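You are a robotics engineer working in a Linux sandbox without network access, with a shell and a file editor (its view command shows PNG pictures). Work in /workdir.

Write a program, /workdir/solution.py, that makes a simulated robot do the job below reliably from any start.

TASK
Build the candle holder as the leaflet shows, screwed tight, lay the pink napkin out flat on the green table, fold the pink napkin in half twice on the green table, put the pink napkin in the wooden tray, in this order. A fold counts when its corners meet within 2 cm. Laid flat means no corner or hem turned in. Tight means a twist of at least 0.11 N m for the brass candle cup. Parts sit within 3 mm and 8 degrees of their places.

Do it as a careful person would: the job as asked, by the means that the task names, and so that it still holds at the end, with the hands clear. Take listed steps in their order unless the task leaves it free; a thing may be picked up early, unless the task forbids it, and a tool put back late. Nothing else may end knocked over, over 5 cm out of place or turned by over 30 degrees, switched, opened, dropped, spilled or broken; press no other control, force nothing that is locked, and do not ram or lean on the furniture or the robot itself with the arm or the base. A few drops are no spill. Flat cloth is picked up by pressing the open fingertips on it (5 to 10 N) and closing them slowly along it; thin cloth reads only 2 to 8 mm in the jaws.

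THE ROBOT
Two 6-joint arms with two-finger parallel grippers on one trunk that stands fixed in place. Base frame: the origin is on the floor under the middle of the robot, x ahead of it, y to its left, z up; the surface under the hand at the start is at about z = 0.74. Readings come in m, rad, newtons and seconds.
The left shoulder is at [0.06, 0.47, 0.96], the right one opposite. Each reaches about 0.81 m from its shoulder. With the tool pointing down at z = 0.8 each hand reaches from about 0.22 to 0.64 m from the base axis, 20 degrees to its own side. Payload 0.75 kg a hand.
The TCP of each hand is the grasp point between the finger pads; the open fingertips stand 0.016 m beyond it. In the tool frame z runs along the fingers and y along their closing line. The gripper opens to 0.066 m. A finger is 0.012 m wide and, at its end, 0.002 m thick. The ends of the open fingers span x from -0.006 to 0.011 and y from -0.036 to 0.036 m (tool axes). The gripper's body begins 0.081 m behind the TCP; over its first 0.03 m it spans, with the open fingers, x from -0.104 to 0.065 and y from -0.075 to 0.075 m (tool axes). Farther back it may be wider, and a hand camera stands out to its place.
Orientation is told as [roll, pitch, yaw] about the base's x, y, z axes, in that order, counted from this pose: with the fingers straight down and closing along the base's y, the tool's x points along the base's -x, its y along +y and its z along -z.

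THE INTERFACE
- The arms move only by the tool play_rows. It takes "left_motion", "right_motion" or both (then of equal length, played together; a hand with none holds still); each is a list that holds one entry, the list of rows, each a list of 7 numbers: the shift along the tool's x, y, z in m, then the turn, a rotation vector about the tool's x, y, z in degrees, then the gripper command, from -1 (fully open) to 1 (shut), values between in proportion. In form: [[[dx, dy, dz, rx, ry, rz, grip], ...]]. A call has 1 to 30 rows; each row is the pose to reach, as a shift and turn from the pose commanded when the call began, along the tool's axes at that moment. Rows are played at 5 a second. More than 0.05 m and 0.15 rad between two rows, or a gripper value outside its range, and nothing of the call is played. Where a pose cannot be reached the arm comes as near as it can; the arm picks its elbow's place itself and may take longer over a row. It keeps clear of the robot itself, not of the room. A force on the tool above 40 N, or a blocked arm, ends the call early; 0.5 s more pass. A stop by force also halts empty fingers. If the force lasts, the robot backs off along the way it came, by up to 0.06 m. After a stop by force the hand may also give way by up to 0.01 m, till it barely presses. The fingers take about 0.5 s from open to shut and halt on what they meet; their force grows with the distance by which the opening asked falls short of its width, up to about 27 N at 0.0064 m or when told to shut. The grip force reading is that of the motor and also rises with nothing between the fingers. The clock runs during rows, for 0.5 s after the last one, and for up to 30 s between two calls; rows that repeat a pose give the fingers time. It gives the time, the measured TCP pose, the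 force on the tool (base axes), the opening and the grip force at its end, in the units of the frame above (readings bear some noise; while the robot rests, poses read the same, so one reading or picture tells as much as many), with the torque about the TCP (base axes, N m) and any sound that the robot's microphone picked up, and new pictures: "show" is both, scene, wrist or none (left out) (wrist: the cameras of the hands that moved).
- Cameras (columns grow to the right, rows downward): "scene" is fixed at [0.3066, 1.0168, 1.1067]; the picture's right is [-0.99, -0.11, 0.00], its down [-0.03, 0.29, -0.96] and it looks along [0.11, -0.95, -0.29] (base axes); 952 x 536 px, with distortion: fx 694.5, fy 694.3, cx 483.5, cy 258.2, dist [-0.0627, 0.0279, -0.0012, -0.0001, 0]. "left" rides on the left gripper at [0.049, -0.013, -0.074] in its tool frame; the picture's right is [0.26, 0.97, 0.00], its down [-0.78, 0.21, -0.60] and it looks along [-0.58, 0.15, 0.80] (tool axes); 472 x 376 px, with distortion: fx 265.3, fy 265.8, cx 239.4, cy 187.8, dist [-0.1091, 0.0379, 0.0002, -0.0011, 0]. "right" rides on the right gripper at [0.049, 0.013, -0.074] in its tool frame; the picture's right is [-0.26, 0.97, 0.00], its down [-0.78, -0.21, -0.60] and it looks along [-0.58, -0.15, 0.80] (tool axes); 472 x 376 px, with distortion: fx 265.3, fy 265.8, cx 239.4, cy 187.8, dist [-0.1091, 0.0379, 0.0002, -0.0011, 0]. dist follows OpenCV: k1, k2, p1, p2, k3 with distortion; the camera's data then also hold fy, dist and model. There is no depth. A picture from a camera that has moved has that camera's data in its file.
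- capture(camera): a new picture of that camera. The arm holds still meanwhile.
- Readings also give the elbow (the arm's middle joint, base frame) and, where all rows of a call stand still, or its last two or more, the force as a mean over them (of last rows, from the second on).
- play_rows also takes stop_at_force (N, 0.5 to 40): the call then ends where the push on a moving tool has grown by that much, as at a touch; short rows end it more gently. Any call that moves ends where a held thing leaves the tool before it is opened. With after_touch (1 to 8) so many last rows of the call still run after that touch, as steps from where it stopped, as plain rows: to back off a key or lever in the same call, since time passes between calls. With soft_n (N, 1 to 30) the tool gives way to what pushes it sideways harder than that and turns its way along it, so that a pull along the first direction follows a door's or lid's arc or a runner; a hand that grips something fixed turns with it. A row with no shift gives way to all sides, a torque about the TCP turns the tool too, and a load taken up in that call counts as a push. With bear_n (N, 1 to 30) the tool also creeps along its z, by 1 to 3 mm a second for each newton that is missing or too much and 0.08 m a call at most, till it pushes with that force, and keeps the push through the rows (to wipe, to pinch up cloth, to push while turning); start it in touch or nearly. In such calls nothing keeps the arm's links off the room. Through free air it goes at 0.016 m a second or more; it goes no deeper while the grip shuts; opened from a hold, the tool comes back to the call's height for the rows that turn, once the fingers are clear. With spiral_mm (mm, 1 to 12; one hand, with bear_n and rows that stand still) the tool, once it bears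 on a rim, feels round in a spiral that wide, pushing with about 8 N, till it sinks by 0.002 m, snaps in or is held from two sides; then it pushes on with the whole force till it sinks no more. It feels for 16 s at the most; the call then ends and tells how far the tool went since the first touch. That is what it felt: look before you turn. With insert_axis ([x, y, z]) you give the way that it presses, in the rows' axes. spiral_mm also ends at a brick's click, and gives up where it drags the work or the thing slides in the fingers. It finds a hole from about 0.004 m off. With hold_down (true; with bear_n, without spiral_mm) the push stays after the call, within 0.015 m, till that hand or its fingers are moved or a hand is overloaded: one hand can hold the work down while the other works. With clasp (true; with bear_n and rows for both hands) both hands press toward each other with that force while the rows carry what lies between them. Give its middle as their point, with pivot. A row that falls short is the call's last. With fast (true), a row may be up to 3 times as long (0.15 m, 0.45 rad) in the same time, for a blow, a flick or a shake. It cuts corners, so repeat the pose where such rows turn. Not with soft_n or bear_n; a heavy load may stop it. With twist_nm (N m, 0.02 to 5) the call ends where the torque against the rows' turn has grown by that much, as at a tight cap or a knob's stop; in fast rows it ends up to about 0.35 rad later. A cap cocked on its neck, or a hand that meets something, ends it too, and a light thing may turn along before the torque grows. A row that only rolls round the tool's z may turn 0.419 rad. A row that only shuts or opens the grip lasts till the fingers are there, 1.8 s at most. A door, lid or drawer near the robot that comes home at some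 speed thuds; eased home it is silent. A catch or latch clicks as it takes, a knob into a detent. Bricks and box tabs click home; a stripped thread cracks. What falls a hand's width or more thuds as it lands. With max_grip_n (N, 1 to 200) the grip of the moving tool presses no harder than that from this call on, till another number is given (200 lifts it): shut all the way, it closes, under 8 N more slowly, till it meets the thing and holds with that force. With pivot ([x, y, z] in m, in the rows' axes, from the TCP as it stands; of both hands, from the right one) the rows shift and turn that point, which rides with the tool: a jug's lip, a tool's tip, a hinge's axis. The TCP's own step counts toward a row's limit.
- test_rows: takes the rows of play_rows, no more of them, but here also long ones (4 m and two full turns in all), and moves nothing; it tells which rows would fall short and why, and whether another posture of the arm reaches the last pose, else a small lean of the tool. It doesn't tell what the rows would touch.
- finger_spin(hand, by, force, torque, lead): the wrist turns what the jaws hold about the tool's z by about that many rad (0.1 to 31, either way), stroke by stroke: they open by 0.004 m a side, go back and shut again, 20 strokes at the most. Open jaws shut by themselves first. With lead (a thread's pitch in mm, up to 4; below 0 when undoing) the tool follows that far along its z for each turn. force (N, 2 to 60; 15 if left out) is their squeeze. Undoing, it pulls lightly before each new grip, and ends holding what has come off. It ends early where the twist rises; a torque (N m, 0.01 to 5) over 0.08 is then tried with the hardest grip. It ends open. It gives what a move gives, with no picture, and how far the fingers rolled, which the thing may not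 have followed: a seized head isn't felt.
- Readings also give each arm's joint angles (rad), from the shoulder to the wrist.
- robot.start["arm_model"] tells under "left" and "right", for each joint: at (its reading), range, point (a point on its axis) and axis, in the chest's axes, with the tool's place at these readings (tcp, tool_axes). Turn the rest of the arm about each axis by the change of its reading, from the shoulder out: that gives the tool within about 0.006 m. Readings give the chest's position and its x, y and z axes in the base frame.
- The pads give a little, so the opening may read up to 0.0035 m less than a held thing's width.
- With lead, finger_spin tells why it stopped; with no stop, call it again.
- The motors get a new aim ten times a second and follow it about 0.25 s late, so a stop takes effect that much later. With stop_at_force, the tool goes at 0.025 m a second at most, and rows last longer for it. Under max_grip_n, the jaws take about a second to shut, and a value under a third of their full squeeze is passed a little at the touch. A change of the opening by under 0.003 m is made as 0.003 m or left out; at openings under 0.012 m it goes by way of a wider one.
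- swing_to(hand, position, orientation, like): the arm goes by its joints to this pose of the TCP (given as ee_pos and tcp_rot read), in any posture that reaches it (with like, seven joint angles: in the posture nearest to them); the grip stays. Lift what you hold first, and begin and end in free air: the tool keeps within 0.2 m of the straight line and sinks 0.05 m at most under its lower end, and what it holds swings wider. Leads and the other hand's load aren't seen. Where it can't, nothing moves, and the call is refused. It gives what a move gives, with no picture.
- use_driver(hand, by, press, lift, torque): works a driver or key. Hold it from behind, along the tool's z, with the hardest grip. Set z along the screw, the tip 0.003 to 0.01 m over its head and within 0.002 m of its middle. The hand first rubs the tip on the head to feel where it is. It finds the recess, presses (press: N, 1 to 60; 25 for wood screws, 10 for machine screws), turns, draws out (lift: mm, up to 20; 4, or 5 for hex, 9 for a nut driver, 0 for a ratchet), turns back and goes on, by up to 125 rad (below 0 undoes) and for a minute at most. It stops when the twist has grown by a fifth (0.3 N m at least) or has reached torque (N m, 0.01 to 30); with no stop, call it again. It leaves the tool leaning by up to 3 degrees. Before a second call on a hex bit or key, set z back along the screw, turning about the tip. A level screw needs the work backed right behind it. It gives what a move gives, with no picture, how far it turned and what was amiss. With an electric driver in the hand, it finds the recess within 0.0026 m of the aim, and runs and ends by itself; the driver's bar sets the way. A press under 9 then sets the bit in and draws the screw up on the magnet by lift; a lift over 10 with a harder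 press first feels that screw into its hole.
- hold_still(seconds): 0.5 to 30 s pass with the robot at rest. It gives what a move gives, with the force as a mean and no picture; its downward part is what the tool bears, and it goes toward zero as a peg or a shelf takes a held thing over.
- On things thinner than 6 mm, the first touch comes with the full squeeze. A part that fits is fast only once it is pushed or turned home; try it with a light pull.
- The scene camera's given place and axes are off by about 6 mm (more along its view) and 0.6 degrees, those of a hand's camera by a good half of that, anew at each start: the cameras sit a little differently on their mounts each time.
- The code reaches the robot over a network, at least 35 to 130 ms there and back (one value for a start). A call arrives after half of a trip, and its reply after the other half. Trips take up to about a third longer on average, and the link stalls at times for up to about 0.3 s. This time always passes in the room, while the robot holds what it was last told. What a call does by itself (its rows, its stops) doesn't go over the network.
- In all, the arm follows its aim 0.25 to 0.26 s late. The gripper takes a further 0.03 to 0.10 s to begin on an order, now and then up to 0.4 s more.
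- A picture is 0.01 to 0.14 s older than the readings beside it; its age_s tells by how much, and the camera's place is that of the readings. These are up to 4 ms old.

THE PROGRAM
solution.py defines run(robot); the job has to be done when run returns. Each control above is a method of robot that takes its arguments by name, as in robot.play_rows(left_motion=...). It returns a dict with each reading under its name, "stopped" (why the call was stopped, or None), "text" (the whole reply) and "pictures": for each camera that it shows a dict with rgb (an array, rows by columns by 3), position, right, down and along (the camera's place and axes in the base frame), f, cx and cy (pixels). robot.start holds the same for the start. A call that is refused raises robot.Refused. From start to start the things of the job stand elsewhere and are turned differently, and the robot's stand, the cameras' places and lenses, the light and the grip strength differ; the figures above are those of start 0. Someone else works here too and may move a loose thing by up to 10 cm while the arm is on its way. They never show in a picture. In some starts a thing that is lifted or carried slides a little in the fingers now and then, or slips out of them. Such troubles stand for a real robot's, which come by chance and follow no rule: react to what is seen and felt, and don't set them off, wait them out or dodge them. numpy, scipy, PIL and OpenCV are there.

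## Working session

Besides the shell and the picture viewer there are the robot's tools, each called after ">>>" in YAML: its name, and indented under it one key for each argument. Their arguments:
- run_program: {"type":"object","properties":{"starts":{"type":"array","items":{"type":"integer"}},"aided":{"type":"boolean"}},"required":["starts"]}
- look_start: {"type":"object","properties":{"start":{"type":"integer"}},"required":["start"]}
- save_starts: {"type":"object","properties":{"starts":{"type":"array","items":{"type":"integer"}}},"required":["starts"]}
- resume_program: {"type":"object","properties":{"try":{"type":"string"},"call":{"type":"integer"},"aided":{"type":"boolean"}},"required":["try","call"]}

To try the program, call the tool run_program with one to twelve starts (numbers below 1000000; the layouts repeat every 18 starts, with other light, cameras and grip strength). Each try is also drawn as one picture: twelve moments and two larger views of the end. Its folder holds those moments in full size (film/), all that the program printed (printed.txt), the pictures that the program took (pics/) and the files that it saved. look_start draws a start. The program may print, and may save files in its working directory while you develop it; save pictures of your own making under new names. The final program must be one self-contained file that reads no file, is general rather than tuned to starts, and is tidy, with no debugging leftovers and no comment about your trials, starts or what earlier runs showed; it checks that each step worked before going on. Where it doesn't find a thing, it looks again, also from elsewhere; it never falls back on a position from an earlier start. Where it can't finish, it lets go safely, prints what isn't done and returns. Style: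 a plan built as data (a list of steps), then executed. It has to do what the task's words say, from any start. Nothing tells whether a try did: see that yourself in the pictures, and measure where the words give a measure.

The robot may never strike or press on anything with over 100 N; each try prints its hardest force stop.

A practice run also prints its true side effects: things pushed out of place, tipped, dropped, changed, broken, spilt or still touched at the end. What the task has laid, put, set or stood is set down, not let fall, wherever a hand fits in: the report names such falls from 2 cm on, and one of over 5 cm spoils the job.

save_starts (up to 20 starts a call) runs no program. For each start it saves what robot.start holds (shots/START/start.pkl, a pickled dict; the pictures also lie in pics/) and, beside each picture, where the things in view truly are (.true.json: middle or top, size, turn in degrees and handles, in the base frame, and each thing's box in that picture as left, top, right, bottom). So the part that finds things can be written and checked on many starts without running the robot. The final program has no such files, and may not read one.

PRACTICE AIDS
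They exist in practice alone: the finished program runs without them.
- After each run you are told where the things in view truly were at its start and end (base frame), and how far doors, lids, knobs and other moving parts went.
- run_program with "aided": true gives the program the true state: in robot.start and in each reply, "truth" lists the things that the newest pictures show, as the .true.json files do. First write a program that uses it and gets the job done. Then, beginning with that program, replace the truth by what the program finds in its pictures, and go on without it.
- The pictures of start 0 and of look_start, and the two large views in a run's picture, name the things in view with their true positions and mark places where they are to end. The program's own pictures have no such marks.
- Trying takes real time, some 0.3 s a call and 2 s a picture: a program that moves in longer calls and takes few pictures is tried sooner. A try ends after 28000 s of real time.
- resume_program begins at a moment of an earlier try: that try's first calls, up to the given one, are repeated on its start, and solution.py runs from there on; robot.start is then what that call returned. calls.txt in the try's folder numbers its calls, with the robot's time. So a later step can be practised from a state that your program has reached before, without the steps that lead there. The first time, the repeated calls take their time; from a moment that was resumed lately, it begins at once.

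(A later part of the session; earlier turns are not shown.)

```bash
cd /workdir && wc -l src/* dev/*.py | tail -80 && cat src/10_geometry.py src/20_robot.py
```

```text
   124 src/10_geometry.py
   370 src/20_robot.py
    73 src/25_planning.py
   240 src/30_calibration.py
    96 src/40_seeing.py
   142 src/50_parts_seeing.py
   322 src/55_holder.py
    78 src/60_napkin_seeing.py
    67 dev/ba.py
    57 dev/ba2.py
    45 dev/base0.py
    39 dev/c1.py
    28 dev/c2.py
    85 dev/c3.py
     8 dev/camu.py
   227 dev/cl.py
    81 dev/devtools.py
    20 dev/e1.py
    20 dev/e2.py
    58 dev/fake.py
    34 dev/fr.py
     6 dev/h1.py
    11 dev/h2.py
    11 dev/h3.py
     8 dev/h4.py
    12 dev/h5.py
    19 dev/h6.py
    16 dev/layouts.py
     5 dev/lib.py
    16 dev/mont.py
    13 dev/pics.py
    16 dev/show.py
    17 dev/t1.py
    13 dev/t10.py
    16 dev/t11.py
     6 dev/t12.py
    23 dev/t13.py
     6 dev/t14.py
    20 dev/t15.py
    13 dev/t16.py
    17 dev/t2.py
     8 dev/t3.py
    23 dev/t4.py
    44 dev/t5.py
    47 dev/t6.py
    48 dev/t7.py
    12 dev/t8.py
    21 dev/t9.py
    24 dev/x1.py
    18 dev/x10.py
    13 dev/x11.py
    17 dev/x2.py
    23 dev/x3.py
    29 dev/x4.py
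    43 dev/x5.py
    36 dev/x6.py
    25 dev/x7.py
     5 dev/x8.py
     9 dev/x9.py
    14 dev/y1.py
     9 dev/y2.py
  2946 total
import dataclasses
import functools
import itertools
import math

import cv2
import numpy as np

TABLE_Z = 0.74          # height of the table top
TIP = 0.016             # the fingertips stand this far beyond the TCP
OPENING = 0.066         # widest gap of the fingers
DOWN = np.diag([-1.0, 1.0, -1.0])
UP = np.array([0.0, 0.0, 1.0])


class Failed(Exception):
    """A step could not be done."""


class Again(Failed):
    """A step went wrong in a way that another try may mend."""


# --------------------------------------------------------------------------------------------
# Geometry
# --------------------------------------------------------------------------------------------

def norm(v):
    return float(np.linalg.norm(v))


def unit(v):
    return np.asarray(v, float) / np.maximum(np.linalg.norm(v, axis=-1, keepdims=True), 1e-12)


def dot(a, b):
    return (a * b).sum(-1)


def turn(vector):
    """Rotation matrix of a rotation vector."""
    return cv2.Rodrigues(np.array(vector, float))[0]


def turn_of(matrix):
    """Rotation vector of a rotation matrix."""
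    skew = np.array([matrix[2, 1] - matrix[1, 2], matrix[0, 2] - matrix[2, 0], matrix[1, 0] - matrix[0, 1]]) / 2
    cosine = (np.trace(matrix) - 1) / 2
    if cosine < -0.99:
        return cv2.Rodrigues(np.array(matrix))[0].ravel()
    return unit(skew) * math.atan2(norm(skew), cosine)


def wrap(angle):
    return (angle + math.pi) % (2 * math.pi) - math.pi


def heading(v):
    return math.atan2(v[1], v[0])


def toward(angle):
    return np.array([math.cos(angle), math.sin(angle)])


def across(v):
    """The plane vector turned a quarter turn to the left."""
    return np.array([-v[1], v[0]])


def at(xy, height=0.0):
    """The point at this height over the table."""
    return np.array([xy[0], xy[1], TABLE_Z + height])


def attitude(yaw, lean=0.0):
    """Tool orientation: fingers down, closing across the heading yaw, their tips leaning out along it."""
    return turn(UP * yaw) @ turn([0, -lean, 0]) @ DOWN


def yaw_of(rot):
    return heading(rot[:2, 1]) - math.pi / 2


def between(a, b, share):
    """The pose a share of the way from pose a to pose b."""
    return a[0] + share * (b[0] - a[0]), turn(share * turn_of(b[1] @ a[1].T)) @ a[1]


class Box:
    """A box, or an array of like boxes: the middle, the axes as columns, and the half sizes along them."""

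    def __init__(self, middle, axes, half):
        self.middle, self.axes, self.half = np.array(middle, float), np.array(axes, float), np.array(half, float)

    def gap(self, other):
        """The widest slab that fits between the two boxes; below zero where they overlap."""
        own, others = np.broadcast_arrays(self.axes, other.axes)
        a, b = np.swapaxes(own, -1, -2), np.swapaxes(others, -1, -2)
        mixed = np.cross(a[..., None, :], b[..., None, :, :]).reshape(*a.shape[:-2], 9, 3)
        normals = np.concatenate([a, b, mixed], -2)
        lengths = np.linalg.norm(normals, axis=-1)
        gaps = (np.abs(normals @ (other.middle - self.middle)[..., None])[..., 0]
                - np.abs(normals @ own) @ self.half - np.abs(normals @ others) @ other.half)
        return np.where(lengths > 1e-3, gaps / np.maximum(lengths, 1e-3), -1).max(-1)


def hand_box(pose):
    """The gripper's body and wrist, with the TCP at this pose or these poses."""
    return Box(pose[0] + pose[1] @ [-0.0195, 0, -0.135], pose[1], [0.0845, 0.075, 0.06])


STAND = Box((-0.1, 0, 0.81), np.eye(3), (0.28, 0.7, 0.03))     # the slab that carries the arms


def raised(pose, height):
    return pose[0] + UP * height, pose[1]


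def tipped(tip, rot):
    """The pose that puts the middle of the fingertips at tip."""
    return tip - rot @ [0.003, 0, TIP], rot


# --------------------------------------------------------------------------------------------
# Arms and cameras
# --------------------------------------------------------------------------------------------

class Arm:
    """One arm: its kinematics, the errors of its readings, and its last state."""

    JOINTS = [0, 1, 3, 4, 5, 6]
    UPPER_ARM = 0.306
    FOREARM = 0.3
    HAND = 0.2          # from the wrist to the TCP
    REACH = 0.588       # from the shoulder to the wrist, a little short of a stretched elbow
    SAG = np.array([0, 0.04, 0.023, 0.035, 0.05, 0])                    # rad a joint gives per metre of the hand's lever
    GIVE = np.array([0.007, 0.0038, 0.0029, 0.012, 0.012, 0])           # rad a joint gives per N m
    STICK = np.array([0.0042, 0.0098, 0.0078, 0.001, 0.001, 0.003])     # rad a joint trails its command, for friction

    def __init__(self, name, start):
        model = start["arm_model"][name]
        self.name = name
        self.side = 1 if name == "left" else -1
        self.base = np.array(start["chest position"])
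        self.axes = np.array([unit(model["axis"][j]) for j in self.JOINTS])
        self.points = np.array(model["point"])[self.JOINTS]
        self.zero = np.array(model["at"])[self.JOINTS]
        self.limits = np.array(model["range"])[self.JOINTS]
        self.tcp = np.array(model["tcp"])
        left, _, right = np.linalg.svd(np.array(model["tool_axes"]).T)
        self.tool = left @ right
        self.shoulder = self.base + self.points[1]
        self.offsets = np.zeros(6)      # true joint angles less their readings
        self.shift = np.zeros(3)        # what the whole arm stands off its told place
        self.mount = np.zeros(6)        # the camera's shift on its mount and its turn about the fingertips
        self.table = np.zeros(3)        # the table's colour in the camera
        self.lead = np.zeros(6)         # how far each joint's command is ahead of it
        self.load = np.zeros(6)         # and how much farther, to press the tool down
        self.aim = np.zeros(6)          # the joint angles that the last row was meant to reach
        self.read(start)
        self.grip = grip_for(self.width)
        self.resync()

    def chain(self, q):
        """Joint axes, points on them, and the tool's position and orientation at these angles."""
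        rot, pos, axes, points = np.eye(3), self.base, [], []
        for axis, point, angle in zip(self.axes, self.points, q - self.zero):
            axes.append(rot @ axis)
            points.append(rot @ point + pos)
            rot = rot @ turn(axis * angle)
            pos = points[-1] - rot @ point
        return np.array(axes), np.array(points), rot @ self.tcp + pos, rot @ self.tool

    def solve(self, pos, rot, q):
        """Joint angles near q that put the tool at this pose, or as near to it as they get."""
        for _ in range(40):
            axes, points, now_pos, now_rot = self.chain(q)
            miss = np.r_[pos - now_pos, turn_of(rot @ now_rot.T)]
            if np.abs(miss).max() < 2e-6:
                break
            jacobian = np.c_[np.cross(axes, now_pos - points), axes].T
            step = np.linalg.solve(jacobian.T @ jacobian + 1e-5 * np.eye(6), jacobian.T @ miss)
            q = q + step * min(1.0, 0.3 / max(np.abs(step).max(), 1e-9))
            q[2] = max(q[2], self.limits[2, 0] + 0.1)
        return q

    def read(self, reply):
        roll, pitch, yaw = reply[self.name + "_tcp_rot"]
        rot = turn([0, 0, yaw]) @ turn([0, pitch, 0]) @ turn([roll, 0, 0]) @ DOWN
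        self.reading = (np.array(reply[self.name + "_ee_pos"]), rot)
        self.q = self.solve(*self.reading, np.array(reply[self.name + "_joint angles"])[self.JOINTS])
        self.width = reply[self.name + "_width"]
        self.force = np.array(reply.get(self.name + "_mean force", reply[self.name + "_force"]))
        self.torque = np.array(reply[self.name + "_torque"])

    def sag(self, q):
        axes, points, tcp, tool = self.chain(q)
        return self.SAG * np.cross(axes, tcp - 0.09 * tool[:, 2] - points)[:, 2]

    def resync(self):
        """Reckon the commanded orientation, along whose axes rows are told, from the reading."""
        self.commanded = self.chain(self.q + self.sag(self.q))[3]

    @property
    def pose(self):
        """Where the tool truly is."""
        pos, rot = self.chain(self.q + self.offsets)[2:]
        return pos + self.shift, rot

    @property
    def pos(self):
        return self.pose[0]

    @property
    def rot(self):
        return self.pose[1]

    @property
    def tip(self):
        pos, rot = self.pose
        return pos + TIP * rot[:, 2]

    def forearm(self, wrist):
        """The elbow's axis and the forearm's direction, with the wrist at this place or these places."""
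        line = wrist - self.shoulder - self.shift
        far = np.linalg.norm(line, axis=-1, keepdims=True)
        hinge = unit(np.cross(UP, line))
        bend = np.arccos(np.clip((self.FOREARM ** 2 + far ** 2 - self.UPPER_ARM ** 2) / (2 * self.FOREARM * far), -1, 1))
        return hinge, (np.cos(bend) * line + np.sin(bend) * np.cross(hinge, line)) / far

    def wrist(self, pos, rot):
        """The wrist's place, the forearm's roll and the wrist's pitch and roll, for a pose or for poses."""
        closing, pointing = rot[..., 1], rot[..., 2]
        place = pos - self.HAND * pointing
        hinge, forearm = self.forearm(place)
        axis = np.cross(forearm, pointing)
        angles = [np.arctan2(dot(np.cross(hinge, axis), forearm), dot(hinge, axis)),
                  np.arctan2(np.linalg.norm(axis, axis=-1), dot(forearm, pointing)),
                  np.arctan2(dot(np.cross(axis, closing), pointing), dot(axis, closing))]
        return np.concatenate([place, np.stack(angles, -1)], -1)

    def pose_of(self, wrist):
        """The pose that belongs to a wrist's place and angles."""
        hinge, forearm = self.forearm(wrist[:3])
        axis = turn(forearm * wrist[3]) @ hinge
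        pointing = turn(axis * wrist[4]) @ forearm
        closing = turn(pointing * wrist[5]) @ axis
        return wrist[:3] + self.HAND * pointing, np.stack([np.cross(closing, pointing), closing, pointing], 1)

    def glide(self, a, b, share):
        """The pose a share of the way from a to b, with the wrist on a straight line and its joints turning evenly."""
        return self.pose_of((1 - share) * self.wrist(*a) + share * self.wrist(*b))

    def reaches(self, pos, rot):
        """Whether a pose is in reach and clear of the stand, with the wrist neither straight nor near a stop."""
        wrist = self.wrist(pos, rot)
        far = np.linalg.norm(wrist[..., :3] - self.shoulder - self.shift, axis=-1)
        clear = ((pos[..., 0] > 0.225) | (pos[..., 2] > 0.9)) & (hand_box((pos, rot)).gap(STAND) > 0)
        return (clear & (far > 0.22) & (far < self.REACH) & (np.abs(wrist[..., 3]) < 1.45)
                & (wrist[..., 4] > 0.3) & (wrist[..., 4] < 2.0) & (np.abs(wrist[..., 5]) < 2.9))

    def follows(self, *path):
        """Whether every pose along these straight legs is in reach, with no wrist roll past its stop."""
        poses = [between(a, b, share) for a, b in zip(path, path[1:]) for share in np.linspace(0, 1, 7)]
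        return (all(self.reaches(*pose) for pose in poses)
                and np.abs(np.diff([self.wrist(*pose)[5] for pose in poses])).max() < 2)

    def bearing(self, xy):
        return heading(np.asarray(xy)[:2] - self.shoulder[:2])

    def leaning(self, tip, yaw, most=0.8):
        """The most upright pose that puts the fingertips at tip with this yaw, or None."""
        for lean in np.arange(0, most + 0.001, 0.025):
            rot = attitude(yaw, lean)
            if self.reaches(tip - TIP * rot[:, 2], rot):
                return tip - TIP * rot[:, 2], rot
        return None

    def reaching(self, tip, rot, most=1.25):
        """The pose with the fingertips at tip that is tilted least from rot, outward, to be in reach; or None."""
        hinge = np.r_[-across(toward(self.bearing(tip))), 0]
        for tilt in np.arange(0, most + 0.001, 0.025):
            tilted = turn(hinge * tilt) @ rot
            if self.reaches(tip - TIP * tilted[:, 2], tilted):
                return tip - TIP * tilted[:, 2], tilted
        return None

    def rows(self, poses, grips, presses):
        """The rows that lead through these true poses with these downward forces.

        Each joint is led by what its friction holds back and by what it gives under the force. Rows count
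        from the last command, which the readings give away only while the tool presses on nothing.
        """
        q, lead, rows = self.aim if self.load.any() else self.q, self.lead, []
        start = self.chain(q + self.sag(q) + lead + self.load)[2:]
        turned_at = q + self.load
        for pose, grip, press in zip(poses, grips, presses):
            q = self.solve(pose[0] - self.shift, pose[1], q + self.offsets) - self.offsets
            axes, points, tcp, tool = self.chain(q)
            self.load = -press * self.GIVE * np.cross(axes, tcp + TIP * tool[:, 2] - points)[:, 2]
            moves = np.abs(q + self.load - turned_at) > 0.0012
            lead = np.where(moves, self.STICK * np.sign(q + self.load - turned_at), lead)
            turned_at = np.where(moves, q + self.load, turned_at)
            pos, rot = self.chain(q + self.sag(q) + lead + self.load)[2:]
            shift = self.commanded.T @ (pos - start[0])
            swing = self.commanded.T @ turn_of(rot @ start[1].T)
            rows.append([*shift, *np.degrees(swing), grip])
        self.aim, self.lead = q, lead
        return rows


def halved(rows):
    """The arms' rows, with one more put in wherever a step would be too long."""
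    table = np.array(list(rows.values()))
    steps = np.diff(table[..., :6], axis=1, prepend=0)
    long = ((np.linalg.norm(steps[..., :3], axis=2) > 0.049) | (np.linalg.norm(steps[..., 3:], axis=2) > 8.4)).any(0)
    middles = table - np.pad(steps, ((0, 0), (0, 0), (0, 1))) / 2
    return dict(zip(rows, np.insert(table, np.flatnonzero(long), middles[:, long], axis=1)))


def grip_for(width):
    """The gripper command for this gap."""
    return float(np.clip(1 - 2 * width / OPENING, -1, 1))


class View:
    """A picture with its camera. The place of a hand's camera follows that arm's calibration."""

    def __init__(self, picture, arm=None):
        self.rgb = np.ascontiguousarray(picture["rgb"])
        self.size = np.array(self.rgb.shape[1::-1])
        self.matrix = np.array([[picture["f"], 0, picture["cx"]],
                                [0, picture.get("fy", picture["f"]), picture["cy"]], [0, 0, 1.0]])
        self.dist = np.array(picture.get("dist", np.zeros(5)), float)
        left, _, right = np.linalg.svd(np.stack([picture[k] for k in ("right", "down", "along")], 1))
        self.told = (np.array(picture["position"], float), left @ right)
        self.arm = arm
        if arm:
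            self.joints = arm.chain(arm.q)
            self.width = arm.width
        self.place()

    def free(self):
        """The pixels that the fingers leave free."""
        return ~finger_mask(self, 4)

    def placed(self, offsets, mount):
        """The camera's pose, given these errors of the joints and of its mount."""
        axes, points, tcp, tool = self.joints
        tip, twist = tcp + TIP * tool[:, 2], turn(tool @ mount[3:])
        pos, rot = tip + twist @ (self.told[0] - tip) + tool @ mount[:3], twist @ self.told[1]
        for j in range(5, -1, -1):
            swing = turn(axes[j] * offsets[j])
            pos, rot = points[j] + swing @ (pos - points[j]), swing @ rot
        return pos + self.arm.shift, rot

    def place(self):
        arm = self.arm
        self.pos, self.rot = self.placed(arm.offsets, arm.mount) if arm else self.told

    def project(self, points):
        """Pixels of base-frame points; far outside the picture for what the camera cannot see."""
        local = (np.asarray(points, float) - self.pos) @ self.rot
        flat = local[..., :2] / np.maximum(local[..., 2:], 1e-6)
        x, y = flat[..., 0], flat[..., 1]
        r2 = np.minimum(x * x + y * y, 4.0)
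        k1, k2, p1, p2, k3 = self.dist
        gain = 1 + r2 * (k1 + r2 * (k2 + r2 * k3))
        u = x * gain + 2 * p1 * x * y + p2 * (r2 + 2 * x * x)
        v = y * gain + p1 * (r2 + 2 * y * y) + 2 * p2 * x * y
        pixels = np.stack([u, v], -1) * np.diag(self.matrix)[:2] + self.matrix[:2, 2]
        return np.where(r2[..., None] < 4.0, pixels, -1e4)

    def local_rays(self, pixels):
        pixels = np.asarray(pixels, float)
        flat = cv2.undistortPoints(pixels.reshape(-1, 1, 2), self.matrix, self.dist)[:, 0]
        rays = np.c_[flat, np.ones(len(flat))]
        return (rays / np.linalg.norm(rays, axis=1, keepdims=True)).reshape(*pixels.shape[:-1], 3)

    def rays(self, pixels):
        return self.local_rays(pixels) @ self.rot.T

    def ground(self, pixels, height=0.0):
        """Where the rays of these pixels meet the level at this height over the table."""
        rays = self.rays(pixels)
        return self.pos + rays * ((TABLE_Z + height - self.pos[2]) / np.minimum(rays[..., 2:], -1e-3))

    def sample(self, image, points):
        """Values of an image of this view at the pixels of a 2-D array of points."""
        pixels = self.project(points).astype(np.float32)
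        return cv2.remap(image, pixels[..., 0], pixels[..., 1], cv2.INTER_LINEAR)


class Body:
    """The robot's two arms, moved in true base-frame poses."""

    def __init__(self, robot):
        self.robot = robot
        self.left, self.right = self.arms = [Arm(name, robot.start) for name in ("left", "right")]
        self.reply = robot.start

    def take(self, reply):
        self.reply = reply
        for arm in self.arms:
            arm.read(reply)
        return reply

    def view(self, arm=None):
        """A new picture from an arm's camera, or from the scene camera."""
        name = arm.name if arm else "scene"
        return View(self.robot.capture(camera=name)["pictures"][name], arm)

    def play(self, rows, **options):
        """Play rows, given for each arm; tells why the call was stopped, or None."""
        motions = {arm.name + "_motion": [np.array(own, float).tolist()] for arm, own in rows.items()}
        stopped = self.take(self.robot.play_rows(**motions, **options))["stopped"]
        for arm, own in rows.items():
            swing = np.radians(own[-1][3:6])
            arm.grip = own[-1][6]
            arm.commanded = arm.commanded @ turn(swing)
            if stopped:
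                arm.lead, arm.load = np.zeros(6), np.zeros(6)
                if norm(swing) > 0.02:
                    arm.resync()
        return stopped

    def follow(self, poses, grip=None, press=0.0, **options):
        """Move arms together through their poses, one a row. Grip and press are numbers, or lists by row."""
        total = len(next(iter(poses.values())))
        size = math.ceil(total / math.ceil(total / 24))
        for first in range(0, total, size):
            part = slice(first, first + size)
            rows = {arm: arm.rows(own[part], np.resize(arm.grip if grip is None else grip, total)[part],
                                  np.resize(press, total)[part]) for arm, own in poses.items()}
            stopped = self.play(halved(rows), **options)
            if stopped:
                return stopped
            for arm in poses:
                if not arm.load.any():
                    arm.lead = np.clip(arm.aim + arm.lead - arm.q, -arm.STICK, arm.STICK)
        return None

    def move(self, paths, speed=0.2, rest=0, **options):
        """Move arms together along straight legs through their lists of poses, equal in number."""
        poses = {arm: [] for arm in paths}
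        last = {arm: arm.pose for arm in paths}
        for leg in zip(*paths.values()):
            goal = dict(zip(paths, leg))
            count = max(max(norm(goal[arm][0] - last[arm][0]) * 5 / speed,
                            norm(turn_of(goal[arm][1] @ last[arm][1].T)) / 0.11) for arm in paths)
            count = max(1, math.ceil(count))
            for arm in paths:
                poses[arm] += [between(last[arm], goal[arm], (k + 1) / count) for k in range(count)]
            last = goal
        return self.follow({arm: own + own[-1:] * rest for arm, own in poses.items()}, **options)

    def travel(self, goals, speed=0.25, **options):
        """Move arms through free air to their poses, however far their wrists have to turn."""
        starts = {arm: arm.pose for arm in goals}
        shares = np.linspace(0, 1, 9)
        paths = {arm: [arm.glide(starts[arm], goals[arm], share) for share in shares] for arm in goals}
        step = max(max(norm(b[0] - a[0]) * 5 / speed, norm(turn_of(b[1] @ a[1].T)) / 0.135)
                   for path in paths.values() for a, b in zip(path, path[1:]))
        count = max(1, math.ceil(8 * step))
        return self.follow({arm: [arm.glide(starts[arm], goals[arm], (k + 1) / count) for k in range(count)]
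                            for arm in goals}, **options)

    def go(self, arm, *path, **options):
        return self.move({arm: path}, **options)

    def still(self, arms, grips, **options):
        """Rows that only work the fingers."""
        return self.play({arm: [[0, 0, 0, 0, 0, 0, grip] for grip in grips] for arm in arms}, **options)

    def roll(self, arm, angle, step=0.4, grip=None, **options):
        """Turn only the last joint, by this much a row."""
        count = math.ceil(abs(angle) / step)
        arm.aim = arm.aim - np.r_[np.zeros(5), angle]
        grip = arm.grip if grip is None else grip
        return self.play({arm: [[0, 0, 0, 0, 0, math.degrees(angle) * (k + 1) / count, grip] for k in range(count)]}, **options)

    def settle(self, goals, within=0.001, tries=4):
        """Bring arms to their poses against the friction of their joints."""
        for _ in range(tries):
            off = {arm: [pose] for arm, pose in goals.items()
                   if norm(pose[0] - arm.pos) > within or norm(turn_of(pose[1] @ arm.rot.T)) > 12 * within}
            if not off:
                return True
            self.move(off, speed=0.1)
        return False
```

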